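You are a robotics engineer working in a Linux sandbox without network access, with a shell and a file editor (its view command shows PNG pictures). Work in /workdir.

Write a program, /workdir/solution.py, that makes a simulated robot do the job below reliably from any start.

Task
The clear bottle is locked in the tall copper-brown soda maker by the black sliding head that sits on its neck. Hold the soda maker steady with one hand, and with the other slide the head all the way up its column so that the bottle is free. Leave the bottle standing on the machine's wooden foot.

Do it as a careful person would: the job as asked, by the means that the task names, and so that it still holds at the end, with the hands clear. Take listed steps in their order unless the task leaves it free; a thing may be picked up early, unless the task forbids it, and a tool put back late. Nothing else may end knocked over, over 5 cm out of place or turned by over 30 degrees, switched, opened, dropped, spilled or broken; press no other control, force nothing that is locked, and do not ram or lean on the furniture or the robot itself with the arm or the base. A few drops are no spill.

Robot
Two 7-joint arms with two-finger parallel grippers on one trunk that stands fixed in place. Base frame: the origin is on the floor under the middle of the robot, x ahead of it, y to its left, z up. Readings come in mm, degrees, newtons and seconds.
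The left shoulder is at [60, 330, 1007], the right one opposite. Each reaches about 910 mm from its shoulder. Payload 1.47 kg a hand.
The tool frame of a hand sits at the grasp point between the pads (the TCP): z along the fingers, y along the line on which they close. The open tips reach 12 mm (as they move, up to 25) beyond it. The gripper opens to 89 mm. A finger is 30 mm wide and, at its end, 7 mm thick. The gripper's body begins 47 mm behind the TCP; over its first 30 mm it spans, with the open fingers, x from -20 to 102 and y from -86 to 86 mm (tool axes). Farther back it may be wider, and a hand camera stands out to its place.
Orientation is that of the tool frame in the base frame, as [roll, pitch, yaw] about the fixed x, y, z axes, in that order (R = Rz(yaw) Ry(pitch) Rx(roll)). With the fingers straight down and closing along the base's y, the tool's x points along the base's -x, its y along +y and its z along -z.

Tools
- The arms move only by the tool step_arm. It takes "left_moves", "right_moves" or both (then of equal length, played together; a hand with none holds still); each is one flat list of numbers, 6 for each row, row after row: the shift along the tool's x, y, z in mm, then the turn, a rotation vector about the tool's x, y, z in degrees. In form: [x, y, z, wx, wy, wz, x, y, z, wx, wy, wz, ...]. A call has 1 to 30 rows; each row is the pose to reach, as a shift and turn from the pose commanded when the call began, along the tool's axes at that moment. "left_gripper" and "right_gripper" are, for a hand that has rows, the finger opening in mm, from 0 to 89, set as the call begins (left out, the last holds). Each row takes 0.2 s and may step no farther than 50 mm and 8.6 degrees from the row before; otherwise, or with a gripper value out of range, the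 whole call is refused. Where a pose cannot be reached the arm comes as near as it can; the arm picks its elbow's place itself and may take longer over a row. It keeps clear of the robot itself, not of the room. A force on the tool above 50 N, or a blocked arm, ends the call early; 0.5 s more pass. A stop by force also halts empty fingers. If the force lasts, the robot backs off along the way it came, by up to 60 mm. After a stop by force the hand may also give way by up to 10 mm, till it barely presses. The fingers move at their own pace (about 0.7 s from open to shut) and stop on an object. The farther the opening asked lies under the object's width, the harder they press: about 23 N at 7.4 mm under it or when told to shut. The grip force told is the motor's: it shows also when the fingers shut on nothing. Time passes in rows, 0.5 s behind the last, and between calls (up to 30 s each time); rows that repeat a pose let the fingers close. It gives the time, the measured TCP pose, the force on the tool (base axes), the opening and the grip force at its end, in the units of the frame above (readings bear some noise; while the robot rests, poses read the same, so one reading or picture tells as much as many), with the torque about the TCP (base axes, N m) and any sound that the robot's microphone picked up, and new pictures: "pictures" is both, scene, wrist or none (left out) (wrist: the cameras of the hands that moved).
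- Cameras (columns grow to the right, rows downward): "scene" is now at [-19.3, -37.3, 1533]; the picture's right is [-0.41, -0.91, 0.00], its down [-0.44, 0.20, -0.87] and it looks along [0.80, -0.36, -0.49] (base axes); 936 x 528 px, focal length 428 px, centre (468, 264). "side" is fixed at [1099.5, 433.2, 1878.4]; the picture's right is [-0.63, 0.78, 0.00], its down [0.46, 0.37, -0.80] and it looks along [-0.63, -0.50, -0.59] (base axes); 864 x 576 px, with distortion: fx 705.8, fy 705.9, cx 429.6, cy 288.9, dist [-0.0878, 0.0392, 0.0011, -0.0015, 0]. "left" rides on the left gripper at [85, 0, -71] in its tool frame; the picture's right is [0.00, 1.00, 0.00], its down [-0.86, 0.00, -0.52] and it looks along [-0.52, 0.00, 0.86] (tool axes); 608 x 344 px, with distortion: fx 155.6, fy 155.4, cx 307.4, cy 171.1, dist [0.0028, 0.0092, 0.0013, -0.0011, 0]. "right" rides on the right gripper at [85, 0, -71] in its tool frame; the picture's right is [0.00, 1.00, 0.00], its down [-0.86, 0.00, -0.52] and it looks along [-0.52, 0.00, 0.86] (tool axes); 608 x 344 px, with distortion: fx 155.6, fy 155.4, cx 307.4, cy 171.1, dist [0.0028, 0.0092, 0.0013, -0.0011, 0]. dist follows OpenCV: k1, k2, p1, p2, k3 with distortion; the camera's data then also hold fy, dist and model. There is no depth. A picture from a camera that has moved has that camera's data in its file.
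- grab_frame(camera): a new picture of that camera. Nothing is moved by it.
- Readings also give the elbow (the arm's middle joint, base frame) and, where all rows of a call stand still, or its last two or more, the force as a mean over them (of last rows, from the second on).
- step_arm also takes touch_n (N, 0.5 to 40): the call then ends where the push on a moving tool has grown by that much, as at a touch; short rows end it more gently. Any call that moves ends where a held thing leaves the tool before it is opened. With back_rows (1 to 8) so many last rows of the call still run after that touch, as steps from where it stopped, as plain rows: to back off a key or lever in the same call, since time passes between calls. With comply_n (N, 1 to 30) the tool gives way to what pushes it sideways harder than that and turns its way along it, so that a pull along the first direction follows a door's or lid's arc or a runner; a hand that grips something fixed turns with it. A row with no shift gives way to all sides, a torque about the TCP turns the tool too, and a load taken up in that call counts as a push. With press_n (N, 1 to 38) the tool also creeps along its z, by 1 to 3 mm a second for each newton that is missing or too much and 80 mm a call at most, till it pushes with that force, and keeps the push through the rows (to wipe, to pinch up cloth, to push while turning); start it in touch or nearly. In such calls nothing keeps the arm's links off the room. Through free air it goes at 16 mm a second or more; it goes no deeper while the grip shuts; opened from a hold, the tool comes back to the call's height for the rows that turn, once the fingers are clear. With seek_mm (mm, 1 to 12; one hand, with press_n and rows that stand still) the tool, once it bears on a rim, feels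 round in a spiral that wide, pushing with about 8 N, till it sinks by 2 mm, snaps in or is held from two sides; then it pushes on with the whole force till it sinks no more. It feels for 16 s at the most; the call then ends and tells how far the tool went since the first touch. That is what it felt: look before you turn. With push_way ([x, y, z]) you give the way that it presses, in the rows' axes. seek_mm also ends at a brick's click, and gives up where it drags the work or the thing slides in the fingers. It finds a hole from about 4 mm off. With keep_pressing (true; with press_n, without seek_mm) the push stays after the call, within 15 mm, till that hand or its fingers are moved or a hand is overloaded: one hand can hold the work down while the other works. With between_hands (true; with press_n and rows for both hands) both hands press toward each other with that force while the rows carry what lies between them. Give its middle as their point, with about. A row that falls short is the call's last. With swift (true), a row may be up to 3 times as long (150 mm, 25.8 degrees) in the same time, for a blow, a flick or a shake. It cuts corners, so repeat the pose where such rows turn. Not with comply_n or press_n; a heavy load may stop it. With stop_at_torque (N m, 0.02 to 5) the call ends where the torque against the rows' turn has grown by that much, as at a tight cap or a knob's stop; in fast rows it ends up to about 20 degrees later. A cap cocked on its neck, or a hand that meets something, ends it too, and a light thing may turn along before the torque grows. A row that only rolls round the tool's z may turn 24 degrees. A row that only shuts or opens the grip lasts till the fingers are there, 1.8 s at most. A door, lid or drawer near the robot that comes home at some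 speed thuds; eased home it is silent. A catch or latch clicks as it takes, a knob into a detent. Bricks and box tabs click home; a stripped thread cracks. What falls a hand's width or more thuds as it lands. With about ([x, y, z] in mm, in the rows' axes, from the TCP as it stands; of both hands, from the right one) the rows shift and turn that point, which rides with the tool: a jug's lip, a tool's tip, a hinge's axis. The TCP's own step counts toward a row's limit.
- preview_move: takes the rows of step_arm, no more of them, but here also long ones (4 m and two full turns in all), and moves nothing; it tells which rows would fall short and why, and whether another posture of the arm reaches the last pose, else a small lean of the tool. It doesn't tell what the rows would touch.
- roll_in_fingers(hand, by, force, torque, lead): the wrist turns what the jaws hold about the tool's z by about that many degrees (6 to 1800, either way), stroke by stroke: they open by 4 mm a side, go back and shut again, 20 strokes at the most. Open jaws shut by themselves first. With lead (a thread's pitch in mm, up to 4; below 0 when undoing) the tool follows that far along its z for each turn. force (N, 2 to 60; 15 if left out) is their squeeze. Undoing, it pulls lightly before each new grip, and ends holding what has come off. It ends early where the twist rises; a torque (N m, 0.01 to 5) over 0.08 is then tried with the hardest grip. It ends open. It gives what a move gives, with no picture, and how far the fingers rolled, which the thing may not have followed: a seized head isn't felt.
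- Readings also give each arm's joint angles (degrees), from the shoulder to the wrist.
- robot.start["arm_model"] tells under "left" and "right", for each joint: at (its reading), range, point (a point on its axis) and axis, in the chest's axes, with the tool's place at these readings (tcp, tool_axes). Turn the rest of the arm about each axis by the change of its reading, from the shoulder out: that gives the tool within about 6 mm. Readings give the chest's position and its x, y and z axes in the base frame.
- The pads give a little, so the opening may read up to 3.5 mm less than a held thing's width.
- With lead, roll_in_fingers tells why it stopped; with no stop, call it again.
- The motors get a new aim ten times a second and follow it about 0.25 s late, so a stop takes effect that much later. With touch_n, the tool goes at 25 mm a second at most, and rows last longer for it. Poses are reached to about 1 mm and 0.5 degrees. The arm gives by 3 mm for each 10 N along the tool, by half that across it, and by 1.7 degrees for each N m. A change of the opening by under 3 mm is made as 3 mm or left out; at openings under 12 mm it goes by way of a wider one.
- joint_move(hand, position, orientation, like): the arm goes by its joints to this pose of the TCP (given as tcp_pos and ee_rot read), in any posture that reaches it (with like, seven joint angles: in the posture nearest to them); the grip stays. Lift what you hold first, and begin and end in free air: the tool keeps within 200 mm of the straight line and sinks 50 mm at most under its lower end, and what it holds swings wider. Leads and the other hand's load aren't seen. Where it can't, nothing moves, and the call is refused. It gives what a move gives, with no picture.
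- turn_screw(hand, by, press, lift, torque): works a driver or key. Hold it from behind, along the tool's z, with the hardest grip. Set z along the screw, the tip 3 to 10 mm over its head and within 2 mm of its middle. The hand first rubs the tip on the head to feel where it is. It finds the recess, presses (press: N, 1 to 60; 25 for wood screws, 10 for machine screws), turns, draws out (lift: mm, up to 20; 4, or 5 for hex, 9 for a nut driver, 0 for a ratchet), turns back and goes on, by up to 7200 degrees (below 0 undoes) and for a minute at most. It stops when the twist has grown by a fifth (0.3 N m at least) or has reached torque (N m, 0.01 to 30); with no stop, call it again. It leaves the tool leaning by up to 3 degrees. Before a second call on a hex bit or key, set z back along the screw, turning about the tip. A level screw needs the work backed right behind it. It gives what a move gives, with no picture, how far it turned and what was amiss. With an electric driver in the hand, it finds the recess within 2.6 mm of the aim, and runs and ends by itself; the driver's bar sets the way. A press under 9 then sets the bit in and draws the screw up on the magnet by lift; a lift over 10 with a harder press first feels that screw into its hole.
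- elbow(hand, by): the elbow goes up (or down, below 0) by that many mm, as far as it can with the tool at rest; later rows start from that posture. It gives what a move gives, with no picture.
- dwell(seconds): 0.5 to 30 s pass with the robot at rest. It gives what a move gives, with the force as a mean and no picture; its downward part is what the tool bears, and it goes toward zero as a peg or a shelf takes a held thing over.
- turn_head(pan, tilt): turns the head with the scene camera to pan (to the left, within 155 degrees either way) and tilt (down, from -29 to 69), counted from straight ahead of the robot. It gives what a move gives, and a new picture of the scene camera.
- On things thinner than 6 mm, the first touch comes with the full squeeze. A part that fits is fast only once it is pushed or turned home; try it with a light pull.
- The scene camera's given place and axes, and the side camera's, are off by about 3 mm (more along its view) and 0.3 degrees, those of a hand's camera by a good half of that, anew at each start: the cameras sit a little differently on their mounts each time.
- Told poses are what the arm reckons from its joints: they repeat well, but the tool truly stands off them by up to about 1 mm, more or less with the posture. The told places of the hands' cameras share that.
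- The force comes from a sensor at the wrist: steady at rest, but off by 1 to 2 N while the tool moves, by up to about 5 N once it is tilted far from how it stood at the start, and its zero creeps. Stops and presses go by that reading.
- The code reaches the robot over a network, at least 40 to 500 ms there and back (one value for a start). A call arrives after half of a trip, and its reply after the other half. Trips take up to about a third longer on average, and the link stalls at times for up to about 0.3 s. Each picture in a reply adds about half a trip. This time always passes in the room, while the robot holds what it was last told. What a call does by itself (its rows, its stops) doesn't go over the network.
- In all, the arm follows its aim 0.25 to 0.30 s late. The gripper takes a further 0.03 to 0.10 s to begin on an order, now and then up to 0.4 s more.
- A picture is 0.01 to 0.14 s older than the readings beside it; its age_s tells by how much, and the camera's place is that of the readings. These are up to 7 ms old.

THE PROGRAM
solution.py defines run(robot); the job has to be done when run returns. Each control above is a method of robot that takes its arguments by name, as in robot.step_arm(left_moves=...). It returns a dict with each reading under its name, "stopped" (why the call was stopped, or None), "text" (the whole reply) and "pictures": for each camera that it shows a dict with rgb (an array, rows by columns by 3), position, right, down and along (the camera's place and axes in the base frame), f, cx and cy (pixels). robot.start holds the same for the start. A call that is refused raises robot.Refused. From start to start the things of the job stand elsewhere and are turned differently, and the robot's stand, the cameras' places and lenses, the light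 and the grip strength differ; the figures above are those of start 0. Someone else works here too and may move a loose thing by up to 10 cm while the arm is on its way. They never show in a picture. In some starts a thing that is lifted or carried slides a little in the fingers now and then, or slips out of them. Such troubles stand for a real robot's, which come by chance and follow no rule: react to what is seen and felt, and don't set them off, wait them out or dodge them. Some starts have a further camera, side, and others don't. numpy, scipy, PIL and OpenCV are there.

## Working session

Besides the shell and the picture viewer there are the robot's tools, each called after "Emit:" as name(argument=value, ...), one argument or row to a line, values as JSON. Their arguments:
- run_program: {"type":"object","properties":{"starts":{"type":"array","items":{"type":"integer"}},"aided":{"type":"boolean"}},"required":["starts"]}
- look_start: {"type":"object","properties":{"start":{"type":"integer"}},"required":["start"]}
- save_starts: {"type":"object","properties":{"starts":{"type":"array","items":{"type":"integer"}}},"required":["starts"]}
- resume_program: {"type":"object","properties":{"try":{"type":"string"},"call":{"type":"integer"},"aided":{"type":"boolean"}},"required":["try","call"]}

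Start 0 reads:
clock: 0.0
left_tcp_pos: [433.8, 329.9, 1229.4]
left_ee_rot: [-180.0, 0.1, 180.0]
left_contact_force: [0.0, 0.0, 0.0]
left_moment: [0.0, 0.0, 0.0]
left_gripper_width: 88.9
left_finger_force: 0.1
left_joint angles: [102.3, -43.0, -51.1, 81.7, -38.8, 121.9, -142.9]
left_elbow: [137.0, 493.1, 1244.1]
right_tcp_pos: [327.2, -329.9, 1229.0]
right_ee_rot: [180.0, 0.0, -179.9]
right_contact_force: [0.0, 0.0, 0.0]
right_moment: [0.0, 0.0, 0.0]
right_gripper_width: 88.9
right_finger_force: 0.1
right_joint angles: [-51.5, -37.4, 25.6, 99.6, 16.7, 114.1, 156.2]
right_elbow: [-10.0, -206.2, 1269.1]
chest position: [-0.0, -0.0, 1007.0]
chest axes: [[1.0, 0.0, 0.0], [0.0, 1.0, 0.0], [0.0, 0.0, 1.0]]
head pan, tilt: [-24.3, 29.1]
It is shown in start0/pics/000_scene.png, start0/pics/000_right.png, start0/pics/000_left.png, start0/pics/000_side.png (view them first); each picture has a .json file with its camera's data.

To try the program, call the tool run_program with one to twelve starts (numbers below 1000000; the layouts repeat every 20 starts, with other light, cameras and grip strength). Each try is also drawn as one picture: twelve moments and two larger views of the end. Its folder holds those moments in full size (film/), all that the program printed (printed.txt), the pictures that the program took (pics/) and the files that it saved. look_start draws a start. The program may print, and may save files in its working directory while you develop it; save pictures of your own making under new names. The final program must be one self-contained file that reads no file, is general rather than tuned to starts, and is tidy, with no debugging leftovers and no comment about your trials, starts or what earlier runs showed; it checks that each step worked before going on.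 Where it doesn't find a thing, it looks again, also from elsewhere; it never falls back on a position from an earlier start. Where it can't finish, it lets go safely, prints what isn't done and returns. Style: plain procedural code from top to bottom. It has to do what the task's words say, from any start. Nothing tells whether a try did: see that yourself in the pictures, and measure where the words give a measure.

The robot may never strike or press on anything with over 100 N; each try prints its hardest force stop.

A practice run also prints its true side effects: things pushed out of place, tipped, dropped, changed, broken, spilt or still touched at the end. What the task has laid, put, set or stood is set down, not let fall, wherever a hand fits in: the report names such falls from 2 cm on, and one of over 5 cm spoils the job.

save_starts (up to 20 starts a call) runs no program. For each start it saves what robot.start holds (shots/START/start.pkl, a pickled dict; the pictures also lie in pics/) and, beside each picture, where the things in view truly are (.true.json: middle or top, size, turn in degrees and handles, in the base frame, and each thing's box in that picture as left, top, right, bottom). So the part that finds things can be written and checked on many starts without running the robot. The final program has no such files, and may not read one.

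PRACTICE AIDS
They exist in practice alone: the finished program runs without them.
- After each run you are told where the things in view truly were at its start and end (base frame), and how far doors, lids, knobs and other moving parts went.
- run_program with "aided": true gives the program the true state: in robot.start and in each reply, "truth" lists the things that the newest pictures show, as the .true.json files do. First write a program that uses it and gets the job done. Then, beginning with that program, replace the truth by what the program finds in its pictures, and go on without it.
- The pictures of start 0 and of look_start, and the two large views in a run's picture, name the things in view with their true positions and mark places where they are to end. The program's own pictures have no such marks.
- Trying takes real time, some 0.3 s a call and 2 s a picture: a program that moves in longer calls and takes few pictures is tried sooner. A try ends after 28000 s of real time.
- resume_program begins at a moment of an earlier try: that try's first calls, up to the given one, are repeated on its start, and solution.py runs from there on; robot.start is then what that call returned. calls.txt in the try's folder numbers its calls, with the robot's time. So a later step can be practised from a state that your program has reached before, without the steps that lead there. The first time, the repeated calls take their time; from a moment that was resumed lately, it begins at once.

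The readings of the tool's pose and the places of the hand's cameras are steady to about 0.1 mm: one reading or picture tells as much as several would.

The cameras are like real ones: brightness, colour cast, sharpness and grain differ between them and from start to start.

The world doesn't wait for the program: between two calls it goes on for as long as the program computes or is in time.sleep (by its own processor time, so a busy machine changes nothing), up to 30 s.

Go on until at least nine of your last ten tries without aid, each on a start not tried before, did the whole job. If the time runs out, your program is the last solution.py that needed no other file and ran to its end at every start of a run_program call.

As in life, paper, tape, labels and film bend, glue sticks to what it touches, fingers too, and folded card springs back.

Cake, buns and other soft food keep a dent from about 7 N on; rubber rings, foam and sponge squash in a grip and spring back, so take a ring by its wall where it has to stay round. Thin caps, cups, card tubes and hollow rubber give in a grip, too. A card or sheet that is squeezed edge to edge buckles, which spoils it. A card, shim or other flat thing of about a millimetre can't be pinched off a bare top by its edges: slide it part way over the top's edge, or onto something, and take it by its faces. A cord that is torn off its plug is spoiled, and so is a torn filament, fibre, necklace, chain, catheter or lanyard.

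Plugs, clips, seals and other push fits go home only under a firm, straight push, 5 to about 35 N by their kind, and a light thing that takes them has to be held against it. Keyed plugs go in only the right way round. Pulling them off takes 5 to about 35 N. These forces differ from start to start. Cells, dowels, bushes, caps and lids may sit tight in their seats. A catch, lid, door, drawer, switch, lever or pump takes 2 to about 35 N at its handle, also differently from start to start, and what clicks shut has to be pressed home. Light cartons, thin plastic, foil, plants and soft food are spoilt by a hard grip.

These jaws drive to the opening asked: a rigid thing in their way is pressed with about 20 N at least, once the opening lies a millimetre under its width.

```bash
cd /workdir; ls -laR . | head -50; cat start0/pics/*.json
```

```text
.:
total 16
drwxr-xr-x  4 agent agent 4096 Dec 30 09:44 .
drwxr-xr-x 22 root  root  4096 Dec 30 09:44 ..
drwxr-xr-x  2 agent agent 4096 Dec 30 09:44 pics
drwxr-xr-x  3 agent agent 4096 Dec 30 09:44 start0

./pics:
total 8
drwxr-xr-x 2 agent agent 4096 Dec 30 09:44 .
drwxr-xr-x 4 agent agent 4096 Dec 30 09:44 ..

./start0:
total 12
drwxr-xr-x 3 agent agent 4096 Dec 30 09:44 .
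drwxr-xr-x 4 agent agent 4096 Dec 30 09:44 ..
drwxr-xr-x 2 agent agent 4096 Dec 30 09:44 pics

./start0/pics:
total 2016
drwxr-xr-x 2 agent agent   4096 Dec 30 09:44 .
drwxr-xr-x 3 agent agent   4096 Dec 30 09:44 ..
-rw-r--r-- 1 agent agent    271 Jan  1  1970 000_left.json
-rw-r--r-- 1 agent agent 278062 Jan  1  1970 000_left.png
-rw-r--r-- 1 agent agent    272 Jan  1  1970 000_right.json
-rw-r--r-- 1 agent agent 280869 Jan  1  1970 000_right.png
-rw-r--r-- 1 agent agent    194 Jan  1  1970 000_scene.json
-rw-r--r-- 1 agent agent 680461 Jan  1  1970 000_scene.png
-rw-r--r-- 1 agent agent    275 Jan  1  1970 000_side.json
-rw-r--r-- 1 agent agent 791816 Jan  1  1970 000_side.png
{"position": [348.9, 330.5, 1300.8], "right": [-0.0002, 1.0, 0.0011], "down": [0.8557, -0.0004, 0.5174], "along": [0.5175, 0.001, -0.8557], "f": 155.6, "cx": 307.4, "cy": 171.1, "fy": 155.4, "dist": [0.0028, 0.0092, 0.0013, -0.0011, 0], "model": "radial", "age_s": 0.035}{"position": [241.4, -329.2, 1298.2], "right": [-0.0015, 1.0, 0.0016], "down": [0.8566, 0.0005, 0.5159], "along": [0.5159, 0.0022, -0.8566], "f": 155.6, "cx": 307.4, "cy": 171.1, "fy": 155.4, "dist": [0.0028, 0.0092, 0.0013, -0.0011, 0], "model": "radial", "age_s": 0.022}{"position": [-19.3, -37.3, 1533.0], "right": [-0.4111, -0.9116, 0.0], "down": [-0.4435, 0.2, -0.8737], "along": [0.7964, -0.3592, -0.4865], "f": 428.5, "cx": 468.0, "cy": 264.0, "age_s": 0.019}{"position": [1099.5, 433.2, 1878.4], "right": [-0.6263, 0.7796, 0.0], "down": [0.4627, 0.3717, -0.8048], "along": [-0.6274, -0.504, -0.5935], "f": 705.8, "cx": 429.6, "cy": 288.9, "fy": 705.9, "dist": [-0.0878, 0.0392, 0.0011, -0.0015, 0], "model": "radial", "age_s": 0.072}
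```

View /workdir/start0/pics/000_scene.png

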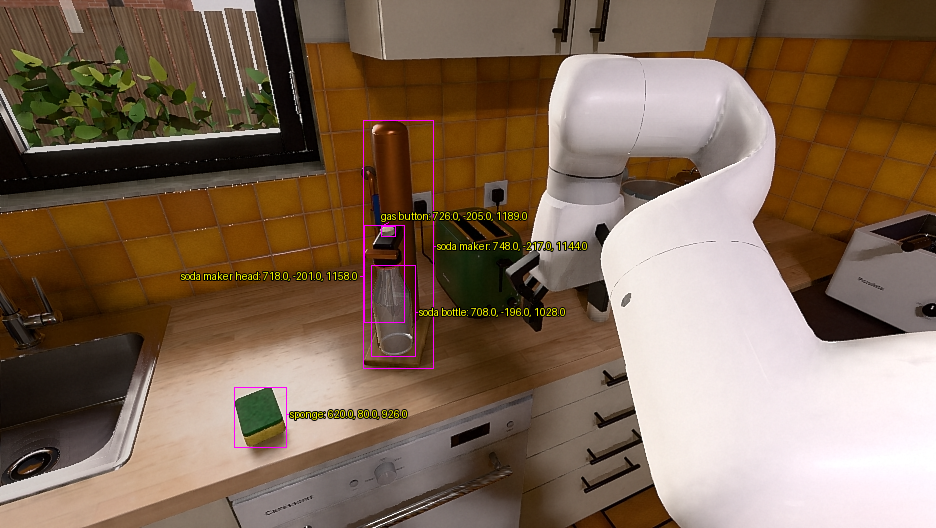

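View /workdir/start0/pics/000_side.png

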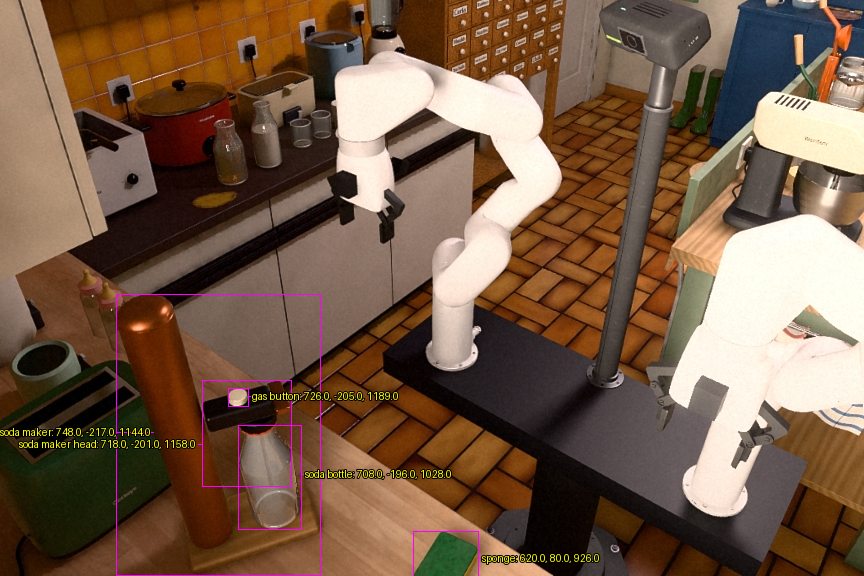

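View /workdir/start0/pics/000_right.png

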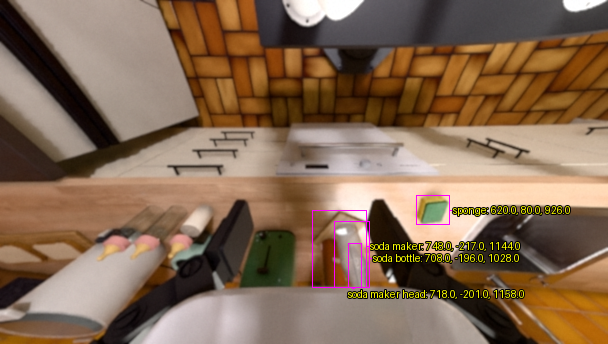

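View /workdir/start0/pics/000_left.png

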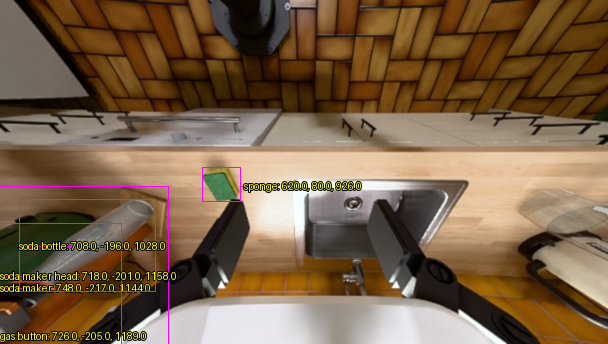

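Emit:
save_starts(
  starts=[0,1,2,3,4,5,6,7,8,9,10,11,12,13,14,15,16,17,18,19],
)

```text
shots/0: start.pkl, pics/000_scene.true.json, pics/000_right.true.json, pics/000_left.true.json, pics/000_side.true.json
shots/1: start.pkl, pics/000_scene.true.json, pics/000_right.true.json, pics/000_left.true.json, pics/000_side.true.json
shots/2: start.pkl, pics/000_scene.true.json, pics/000_right.true.json, pics/000_left.true.json, pics/000_side.true.json
shots/3: start.pkl, pics/000_scene.true.json, pics/000_right.true.json, pics/000_left.true.json, pics/000_side.true.json
shots/4: start.pkl, pics/000_scene.true.json, pics/000_right.true.json, pics/000_left.true.json, pics/000_side.true.json
shots/5: start.pkl, pics/000_scene.true.json, pics/000_right.true.json, pics/000_left.true.json, pics/000_side.true.json
shots/6: start.pkl, pics/000_scene.true.json, pics/000_right.true.json, pics/000_left.true.json, pics/000_side.true.json
shots/7: start.pkl, pics/000_scene.true.json, pics/000_right.true.json, pics/000_left.true.json, pics/000_side.true.json
shots/8: start.pkl, pics/000_scene.true.json, pics/000_right.true.json, pics/000_left.true.json, pics/000_side.true.json
shots/9: start.pkl, pics/000_scene.true.json, pics/000_right.true.json, pics/000_left.true.json, pics/000_side.true.json
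shots/10: start.pkl, pics/000_scene.true.json, pics/000_right.true.json, pics/000_left.true.json, pics/000_side.true.json
shots/11: start.pkl, pics/000_scene.true.json, pics/000_right.true.json, pics/000_left.true.json, pics/000_side.true.json
shots/12: start.pkl, pics/000_scene.true.json, pics/000_right.true.json, pics/000_left.true.json, pics/000_side.true.json
shots/13: start.pkl, pics/000_scene.true.json, pics/000_right.true.json, pics/000_left.true.json, pics/000_side.true.json
shots/14: start.pkl, pics/000_scene.true.json, pics/000_right.true.json, pics/000_left.true.json, pics/000_side.true.json
shots/15: start.pkl, pics/000_scene.true.json, pics/000_right.true.json, pics/000_left.true.json, pics/000_side.true.json
shots/16: start.pkl, pics/000_scene.true.json, pics/000_right.true.json, pics/000_left.true.json, pics/000_side.true.json
shots/17: start.pkl, pics/000_scene.true.json, pics/000_right.true.json, pics/000_left.true.json, pics/000_side.true.json
shots/18: start.pkl, pics/000_scene.true.json, pics/000_right.true.json, pics/000_left.true.json, pics/000_side.true.json
shots/19: start.pkl, pics/000_scene.true.json, pics/000_right.true.json, pics/000_left.true.json, pics/000_side.true.json
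```

```bash
cd /workdir; ls -R shots/0 shots/1; cat shots/0/pics/000_scene.true.json; echo; python3 -c "
import pickle
d=pickle.load(open('shots/0/start.pkl','rb'))
for k,v in d.items():
    if k=='pictures':
        for c,p in v.items(): print(c,{a:(b if a!='rgb' else b.shape) for a,b in p.items()})
    else: print(k,repr(v))
"; nproc; free -g; python3 --version; pip list 2>/dev/null
```

```text
shots/0:
pics
start.pkl

shots/0/pics:
000_left.json
000_left.png
000_left.true.json
000_right.json
000_right.png
000_right.true.json
000_scene.json
000_scene.png
000_scene.true.json
000_side.json
000_side.png
000_side.true.json

shots/1:
pics
start.pkl

shots/1/pics:
000_left.json
000_left.png
000_left.true.json
000_right.json
000_right.png
000_right.true.json
000_scene.json
000_scene.png
000_scene.true.json
000_side.json
000_side.png
000_side.true.json
{"time_s": 0.0, "things": [{"name": "soda maker", "centre": [748.0, -217.0, 1144.0], "size": [120.0, 200.0, 468.0], "yaw": -118.0, "tilt": 0, "foot_top_z": [910.0, 1378.0], "box": [363, 120, 433, 368]}, {"name": "soda maker head", "centre": [718.0, -201.0, 1158.0], "handles": [[678.0, -179.0, 1168.0]], "moves": "slides", "axis": [0.0, 0.0, -1.0], "now": 152.0, "shut_open": [0.0, 155.0], "box": [364, 225, 404, 322]}, {"name": "soda bottle", "centre": [708.0, -196.0, 1028.0], "size": [80.0, 78.0, 204.0], "yaw": -28.0, "tilt": 0, "foot_top_z": [926.0, 1130.0], "box": [371, 265, 415, 356]}, {"name": "gas button", "centre": [726.0, -205.0, 1189.0], "handles": [[726.0, -205.0, 1194.0]], "moves": "slides", "axis": [0.0, 0.0, -1.0], "now": -0.0, "shut_open": [0.0, 6.0], "box": [381, 226, 395, 236]}, {"name": "sponge", "centre": [620.0, 80.0, 926.0], "corners": [[659.0, 117.0, 913.0], [571.0, 102.0, 913.0], [581.0, 43.0, 913.0], [669.0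, 58.0, 927.0]], "top_z": 942.0, "box": [234, 387, 286, 447]}]}
stopped None
text 'clock: 0.0\nleft_tcp_pos: [433.8, 329.9, 1229.4]\nleft_ee_rot: [-180.0, 0.1, 180.0]\nleft_contact_force: [0.0, 0.0, 0.0]\nleft_moment: [0.0, 0.0, 0.0]\nleft_gripper_width: 88.9\nleft_finger_force: 0.1\nleft_joint angles: [102.3, -43.0, -51.1, 81.7, -38.8, 121.9, -142.9]\nleft_elbow: [137.0, 493.1, 1244.1]\nright_tcp_pos: [327.2, -329.9, 1229.0]\nright_ee_rot: [180.0, 0.0, -179.9]\nright_contact_force: [0.0, 0.0, 0.0]\nright_moment: [0.0, 0.0, 0.0]\nright_gripper_width: 88.9\nright_finger_force: 0.1\nright_joint angles: [-51.5, -37.4, 25.6, 99.6, 16.7, 114.1, 156.2]\nright_elbow: [-10.0, -206.2, 1269.1]\nchest position: [-0.0, -0.0, 1007.0]\nchest axes: [[1.0, 0.0, 0.0], [0.0, 1.0, 0.0], [0.0, 0.0, 1.0]]\nhead pan, tilt: [-24.3, 29.1]'
clock 0.0
left_tcp_pos [433.8, 329.9, 1229.4]
left_ee_rot [-180.0, 0.1, 180.0]
left_contact_force [0.0, 0.0, 0.0]
left_moment [0.0, 0.0, 0.0]
left_gripper_width 88.9
left_finger_force 0.1
left_joint angles [102.3, -43.0, -51.1, 81.7, -38.8, 121.9, -142.9]
left_elbow [137.0, 493.1, 1244.1]
right_tcp_pos [327.2, -329.9, 1229.0]
right_ee_rot [180.0, 0.0, -179.9]
right_contact_force [0.0, 0.0, 0.0]
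right_moment [0.0, 0.0, 0.0]
right_gripper_width 88.9
right_finger_force 0.1
right_joint angles [-51.5, -37.4, 25.6, 99.6, 16.7, 114.1, 156.2]
right_elbow [-10.0, -206.2, 1269.1]
chest position [-0.0, -0.0, 1007.0]
chest axes [[1.0, 0.0, 0.0], [0.0, 1.0, 0.0], [0.0, 0.0, 1.0]]
head pan, tilt [-24.3, 29.1]
scene {'position': array([ -19.3,  -37.3, 1533. ]), 'right': array([-0.4111, -0.9116,  0.    ]), 'down': array([-0.4435,  0.2   , -0.8737]), 'along': array([ 0.7964, -0.3592, -0.4865]), 'f': 428.5, 'cx': 468.0, 'cy': 264.0, 'age_s': 0.019, 'rgb': (528, 936, 3)}
right {'position': array([ 241.4, -329.2, 1298.2]), 'right': array([-0.0015,  1.    ,  0.0016]), 'down': array([8.566e-01, 5.000e-04, 5.159e-01]), 'along': array([ 0.5159,  0.0022, -0.8566]), 'f': 155.6, 'cx': 307.4, 'cy': 171.1, 'fy': 155.4, 'dist': array([ 0.0028,  0.0092,  0.0013, -0.0011,  0.    ]), 'model': 'radial', 'age_s': 0.022, 'rgb': (344, 608, 3)}
left {'position': array([ 348.9,  330.5, 1300.8]), 'right': array([-2.0e-04,  1.0e+00,  1.1e-03]), 'down': array([ 8.557e-01, -4.000e-04,  5.174e-01]), 'along': array([ 0.5175,  0.001 , -0.8557]), 'f': 155.6, 'cx': 307.4, 'cy': 171.1, 'fy': 155.4, 'dist': array([ 0.0028,  0.0092,  0.0013, -0.0011,  0.    ]), 'model': 'radial', 'age_s': 0.035, 'rgb': (344, 608, 3)}
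side {'position': array([1099.5,  433.2, 1878.4]), 'right': array([-0.6263,  0.7796,  0.    ]), 'down': array([ 0.4627,  0.3717, -0.8048]), 'along': array([-0.6274, -0.504 , -0.5935]), 'f': 705.8, 'cx': 429.6, 'cy': 288.9, 'fy': 705.9, 'dist': array([-0.0878,  0.0392,  0.0011, -0.0015,  0.    ]), 'model': 'radial', 'age_s': 0.072, 'rgb': (576, 864, 3)}
arm_model {'left': {'at': [102.32, -43.0, -51.13, 81.71, -38.8, 121.89, -142.92], 'range': [[-175.0, 175.0], [-116.0, 118.0], [-175.0, 175.0], [-3.0, 181.0], [-175.0, 175.0], [-95.0, 178.0], [-175.0, 175.0]], 'point': [[60.0, 330.0, 0.0], [60.0, 330.0, 0.0], [102.6, 525.2, 214.3], [137.4, 492.9, 236.8], [373.0, 375.5, 469.2], [373.0, 375.5, 469.2], [433.7, 329.7, 372.3]], 'axis': [[0.0, 0.0, -1.0], [0.977, -0.2134, 0.0], [-0.1455, -0.6663, -0.7314], [0.7347, 0.4223, -0.5309], [-0.6767, 0.5121, -0.529], [0.603, 0.7978, 0.001], [-0.0012, -0.0004, 1.0]], 'slides': [False, False, False, False, False, False, False], 'tcp': [433.9, 329.8, 222.5], 'tool_axes': [[-1.0, 0.0, -0.0012], [0.0, 1.0, 0.0004], [0.0012, 0.0004, -1.0]]}, 'right': {'at': [-51.52, -37.41, 25.55, 99.58, 16.7, 114.15, 156.18], 'range': [[-175.0, 175.0], [-116.0, 118.0], [-175.0, 175.0], [-3.0, 181.0], [-175.0, 175.0], [-95.0, 178.0], [-175.0, 175.0]], 'point': [[60.0, -330.0, 0.0], [60.0, -330.0, 0.0], [-50.8, -190.7, 232.7], [-9.6, -206.0, 261.5], [257.8, -299.4, 469.1], [257.8, -299.4, 469.1], [327.3, -329.9, 372.0]], 'axis': [[0.0, 0.0, 1.0], [0.7828, 0.6223, 0.0], [-0.378, 0.4755, 0.7944], [0.493, 0.8296, -0.262], [0.8356, -0.3677, 0.4082], [0.4026, 0.9154, 0.0003], [-0.0008, 0.0006, -1.0]], 'slides': [False, False, False, False, False, False, False], 'tcp': [327.2, -329.8, 222.2], 'tool_axes': [[-1.0, -0.0014, 0.0008], [-0.0014, 1.0, 0.0006], [-0.0008, 0.0006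, -1.0]]}}
2
               total        used        free      shared  buff/cache   available
Mem:               3           0           3           0           0           3
Swap:              0           0           0
Python 3.13.15
```

```bash
cd /workdir; cat > summ.py <<'E'
import json,pickle,glob
import numpy as np
for s in range(20):
    d=pickle.load(open(f'shots/{s}/start.pkl','rb'))
    th={}
    for f in glob.glob(f'shots/{s}/pics/*.true.json'):
        for t in json.load(open(f))['things']: th[t['name']]=t
    m=th['soda maker'];h=th['soda maker head'];b=th['soda bottle']
    print(s,list(d['pictures']),'M',m['centre'],m['size'],m['yaw'],m['foot_top_z'],'H',h['handles'],h['now'],h['shut_open'],'B',b['centre'],b['size'],b['foot_top_z'])
    print('    ',d['left_tcp_pos'],d['right_tcp_pos'],d['chest position'],d['head pan, tilt'],d['pictures']['scene']['position'],d['pictures']['scene']['f'],[(k,v['centre']) for k,v in th.items() if 'soda' not in k])
E
python3 summ.py
python3 -c "
from PIL import Image
for k in range(4):
    W=Image.new('RGB',(936*2,528*3))
    for i in range(5):
        W.paste(Image.open(f'shots/{k*5+i}/pics/000_scene.png'),((i%2)*936,(i//2)*528))
    W.save(f'pics/sheet{k}.png')
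import cv2,scipy,numpy;print(cv2.__version__,scipy.__version__,numpy.__version__)
"
```

```text
0 ['scene', 'right', 'left', 'side'] M [748.0, -217.0, 1144.0] [120.0, 200.0, 468.0] -118.0 [910.0, 1378.0] H [[678.0, -179.0, 1168.0]] 152.0 [0.0, 155.0] B [708.0, -196.0, 1028.0] [80.0, 78.0, 204.0] [926.0, 1130.0]
     [433.8, 329.9, 1229.4] [327.2, -329.9, 1229.0] [-0.0, -0.0, 1007.0] [-24.3, 29.1] [ -19.3  -37.3 1533. ] 428.5 [('gas button', [726.0, -205.0, 1189.0]), ('sponge', [620.0, 80.0, 926.0])]
1 ['scene', 'right', 'left', 'side'] M [739.0, -113.0, 1144.0] [120.0, 200.0, 468.0] -99.0 [910.0, 1378.0] H [[660.0, -100.0, 1168.0]] 152.0 [0.0, 155.0] B [694.0, -106.0, 1028.0] [80.0, 78.0, 204.0] [926.0, 1130.0]
     [327.3, 330.4, 1229.6] [326.7, -329.7, 1229.2] [-0.1, 0.1, 1006.9] [4.6, 34.1] [ -13.7    7.1 1525.2] 319.3 [('gas button', [714.0, -109.0, 1189.0])]
2 ['scene', 'right', 'left', 'side'] M [617.0, -37.0, 1144.0] [120.0, 200.0, 468.0] -113.0 [910.0, 1378.0] H [[543.0, -6.0, 1168.0]] 152.0 [0.0, 155.0] B [575.0, -20.0, 1028.0] [80.0, 78.0, 204.0] [926.0, 1130.0]
     [326.9, 330.4, 1229.3] [327.0, -329.6, 1229.3] [0.1, -0.1, 1006.9] [5.3, 33.4] [ -13.5    8.2 1526.2] 345.6 [('gas button', [594.0, -27.0, 1189.0])]
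3 ['scene', 'right', 'left', 'side'] M [782.0, -13.0, 1144.0] [120.0, 200.0, 468.0] -105.0 [910.0, 1378.0] H [[704.0, 8.0, 1168.0]] 152.0 [0.0, 155.0] B [738.0, -1.0, 1028.0] [80.0, 78.0, 204.0] [926.0, 1130.0]
     [326.8, 329.8, 1229.0] [326.8, -330.1, 1229.4] [-0.0, -0.1, 1007.0] [3.3, 21.5] [  -9.2    5.5 1545.3] 338.6 []
4 ['scene', 'right', 'left', 'side'] M [664.0, -79.0, 1144.0] [120.0, 200.0, 468.0] -168.0 [910.0, 1378.0] H [[647.0, -1.0, 1168.0]] 152.0 [0.0, 155.0] B [654.0, -35.0, 1028.0] [80.0, 78.0, 204.0] [926.0, 1130.0]
     [327.2, 330.6, 1229.7] [327.1, -330.0, 1229.9] [-0.2, 0.1, 1007.2] [-0.4, 23.9] [-9.6000e+00 -6.0000e-01  1.5415e+03] 411.6 [('gas button', [659.0, -55.0, 1189.0])]
5 ['scene', 'right', 'left', 'side'] M [630.0, -68.0, 1144.0] [120.0, 200.0, 468.0] -19.0 [910.0, 1378.0] H [[604.0, -144.0, 1168.0]] 152.0 [0.0, 155.0] B [615.0, -111.0, 1028.0] [80.0, 78.0, 204.0] [926.0, 1130.0]
     [327.3, 330.0, 1228.8] [327.0, -329.6, 1229.2] [-0.0, 0.2, 1006.9] [-13.2, 28.7] [ -13.5  -20.7 1533.6] 433.2 [('gas button', [622.0, -92.0, 1189.0])]
6 ['scene', 'right', 'left', 'side'] M [728.0, -75.0, 1144.0] [120.0, 200.0, 468.0] -119.0 [910.0, 1378.0] H [[658.0, -37.0, 1168.0]] 152.0 [0.0, 155.0] B [688.0, -54.0, 1028.0] [80.0, 78.0, 204.0] [926.0, 1130.0]
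     [327.2, 329.6, 1229.8] [326.8, -330.6, 1229.2] [-0.1, 0.0, 1007.1] [-22.3, 30.2] [ -18.5  -34.4 1531.3] 372.7 []
7 ['scene', 'right', 'left', 'side'] M [609.0, -162.0, 1144.0] [120.0, 200.0, 468.0] -73.0 [910.0, 1378.0] H [[533.0, -186.0, 1168.0]] 152.0 [0.0, 155.0] B [566.0, -175.0, 1028.0] [80.0, 78.0, 204.0] [926.0, 1130.0]
     [433.5, 330.0, 1229.8] [327.0, -329.5, 1229.5] [-0.1, 0.2, 1007.1] [-18.0, 28.2] [ -15.3  -28.3 1534.6] 408.2 [('gas button', [585.0, -169.0, 1189.0]), ('sponge', [620.0, 130.0, 926.0])]
8 ['scene', 'right', 'left', 'side'] M [618.0, -23.0, 1144.0] [120.0, 200.0, 468.0] -87.0 [910.0, 1378.0] H [[538.0, -27.0, 1168.0]] 152.0 [0.0, 155.0] B [573.0, -25.0, 1028.0] [80.0, 78.0, 204.0] [926.0, 1130.0]
     [327.2, 330.3, 1229.4] [327.1, -330.2, 1229.4] [0.0, -0.1, 1007.0] [-1.7, 30.2] [ -11.7   -2.8 1531.3] 321.4 [('gas button', [593.0, -24.0, 1189.0]), ('sponge', [620.0, 180.0, 926.0])]
9 ['scene', 'right', 'left', 'side'] M [739.0, -194.0, 1144.0] [120.0, 200.0, 468.0] -89.0 [910.0, 1378.0] H [[659.0, -194.0, 1168.0]] 152.0 [0.0, 155.0] B [694.0, -194.0, 1028.0] [80.0, 78.0, 204.0] [926.0, 1130.0]
     [434.1, 329.9, 1229.3] [327.1, -329.8, 1228.9] [-0.0, 0.1, 1006.9] [-20.9, 22.5] [ -15.3  -33.  1543.6] 317.3 [('gas button', [714.0, -194.0, 1189.0]), ('sponge', [620.0, 80.0, 926.0])]
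10 ['scene', 'right', 'left', 'side'] M [753.0, -84.0, 1144.0] [120.0, 200.0, 468.0] -129.0 [910.0, 1378.0] H [[690.0, -34.0, 1168.0]] 152.0 [0.0, 155.0] B [718.0, -56.0, 1028.0] [80.0, 78.0, 204.0] [926.0, 1130.0]
     [327.0, 329.8, 1229.5] [326.8, -330.1, 1229.6] [-0.0, 0.1, 1007.0] [9.1, 37.0] [ -16.2   13.7 1520.7] 332.2 [('sponge', [620.0, 180.0, 926.0])]
11 ['scene', 'right', 'left', 'side'] M [683.0, -131.0, 1144.0] [120.0, 200.0, 468.0] -74.0 [910.0, 1378.0] H [[606.0, -154.0, 1168.0]] 152.0 [0.0, 155.0] B [640.0, -144.0, 1028.0] [80.0, 78.0, 204.0] [926.0, 1130.0]
     [434.0, 329.6, 1229.9] [327.6, -330.1, 1229.4] [0.1, -0.3, 1006.7] [-0.7, 22.9] [-9.4000e+00 -1.1000e+00  1.5431e+03] 356.8 [('gas button', [659.0, -138.0, 1189.0]), ('sponge', [620.0, 130.0, 926.0])]
12 ['scene', 'right', 'left', 'side'] M [668.0, -134.0, 1144.0] [120.0, 200.0, 468.0] -46.0 [910.0, 1378.0] H [[611.0, -190.0, 1168.0]] 152.0 [0.0, 155.0] B [636.0, -165.0, 1028.0] [80.0, 78.0, 204.0] [926.0, 1130.0]
     [433.7, 329.7, 1229.6] [327.1, -329.9, 1228.9] [-0.1, 0.2, 1007.0] [-8.6, 27.5] [ -11.6  -13.6 1535.7] 365.5 [('gas button', [650.0, -151.0, 1189.0]), ('sponge', [670.0, 180.0, 926.0])]
13 ['scene', 'right', 'left', 'side'] M [724.0, -63.0, 1144.0] [120.0, 200.0, 468.0] -128.0 [910.0, 1378.0] H [[661.0, -14.0, 1168.0]] 152.0 [0.0, 155.0] B [689.0, -36.0, 1028.0] [80.0, 78.0, 204.0] [926.0, 1130.0]
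     [327.4, 329.7, 1229.3] [326.8, -329.8, 1228.9] [-0.1, -0.0, 1007.0] [-3.7, 33.3] [ -13.2   -5.8 1526.5] 320.9 []
14 ['scene', 'right', 'left', 'side'] M [674.0, -44.0, 1144.0] [120.0, 200.0, 468.0] -113.0 [910.0, 1378.0] H [[600.0, -13.0, 1168.0]] 152.0 [0.0, 155.0] B [632.0, -26.0, 1028.0] [80.0, 78.0, 204.0] [926.0, 1130.0]
     [327.2, 330.5, 1229.7] [327.0, -330.1, 1229.5] [-0.2, 0.2, 1007.1] [-3.1, 29.6] [ -11.5   -4.9 1532.3] 339.6 [('gas button', [651.0, -34.0, 1189.0])]
15 ['scene', 'right', 'left', 'side'] M [771.0, -122.0, 1144.0] [120.0, 200.0, 468.0] -141.0 [910.0, 1378.0] H [[721.0, -60.0, 1168.0]] 152.0 [0.0, 155.0] B [743.0, -87.0, 1028.0] [80.0, 78.0, 204.0] [926.0, 1130.0]
     [326.7, 330.2, 1229.1] [327.0, -329.9, 1229.5] [0.0, -0.1, 1006.7] [2.6, 32.4] [ -12.7    4.1 1527.9] 430.1 []
16 ['scene', 'right', 'left', 'side'] M [707.0, -119.0, 1144.0] [120.0, 200.0, 468.0] -137.0 [910.0, 1378.0] H [[652.0, -61.0, 1168.0]] 152.0 [0.0, 155.0] B [676.0, -86.0, 1028.0] [80.0, 78.0, 204.0] [926.0, 1130.0]
     [327.1, 330.4, 1229.5] [326.5, -329.5, 1229.3] [0.1, 0.2, 1007.1] [-12.8, 25.5] [ -12.3  -20.4 1538.8] 428.7 [('gas button', [689.0, -100.0, 1189.0]), ('sponge', [620.0, 180.0, 926.0])]
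17 ['scene', 'right', 'left', 'side'] M [711.0, -240.0, 1144.0] [120.0, 200.0, 468.0] -83.0 [910.0, 1378.0] H [[632.0, -250.0, 1168.0]] 152.0 [0.0, 155.0] B [667.0, -246.0, 1028.0] [80.0, 78.0, 204.0] [926.0, 1130.0]
     [433.2, 329.5, 1229.3] [327.1, -329.7, 1229.8] [0.0, 0.1, 1007.0] [-25.7, 31.7] [ -21.2  -38.9 1528.9] 338.7 [('gas button', [687.0, -243.0, 1189.0]), ('sponge', [670.0, 130.0, 926.0])]
18 ['scene', 'right', 'left', 'side'] M [700.0, -92.0, 1144.0] [120.0, 200.0, 468.0] -129.0 [910.0, 1378.0] H [[639.0, -41.0, 1168.0]] 152.0 [0.0, 155.0] B [666.0, -64.0, 1028.0] [80.0, 78.0, 204.0] [926.0, 1130.0]
     [327.0, 330.7, 1229.3] [327.1, -329.6, 1229.2] [0.1, -0.0, 1007.1] [5.6, 30.7] [ -12.3    8.9 1530.5] 356.6 [('gas button', [681.0, -76.0, 1189.0])]
19 ['scene', 'right', 'left', 'side'] M [707.0, -89.0, 1144.0] [120.0, 200.0, 468.0] -104.0 [910.0, 1378.0] H [[630.0, -70.0, 1168.0]] 152.0 [0.0, 155.0] B [664.0, -79.0, 1028.0] [80.0, 78.0, 204.0] [926.0, 1130.0]
     [326.4, 330.9, 1229.4] [327.3, -330.5, 1229.8] [-0.0, -0.1, 1007.0] [-8.4, 25.1] [ -10.9  -13.4 1539.4] 362.8 [('gas button', [683.0, -83.0, 1189.0]), ('sponge', [620.0, 180.0, 926.0])]
4.12.0 1.16.1 2.3.5
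```

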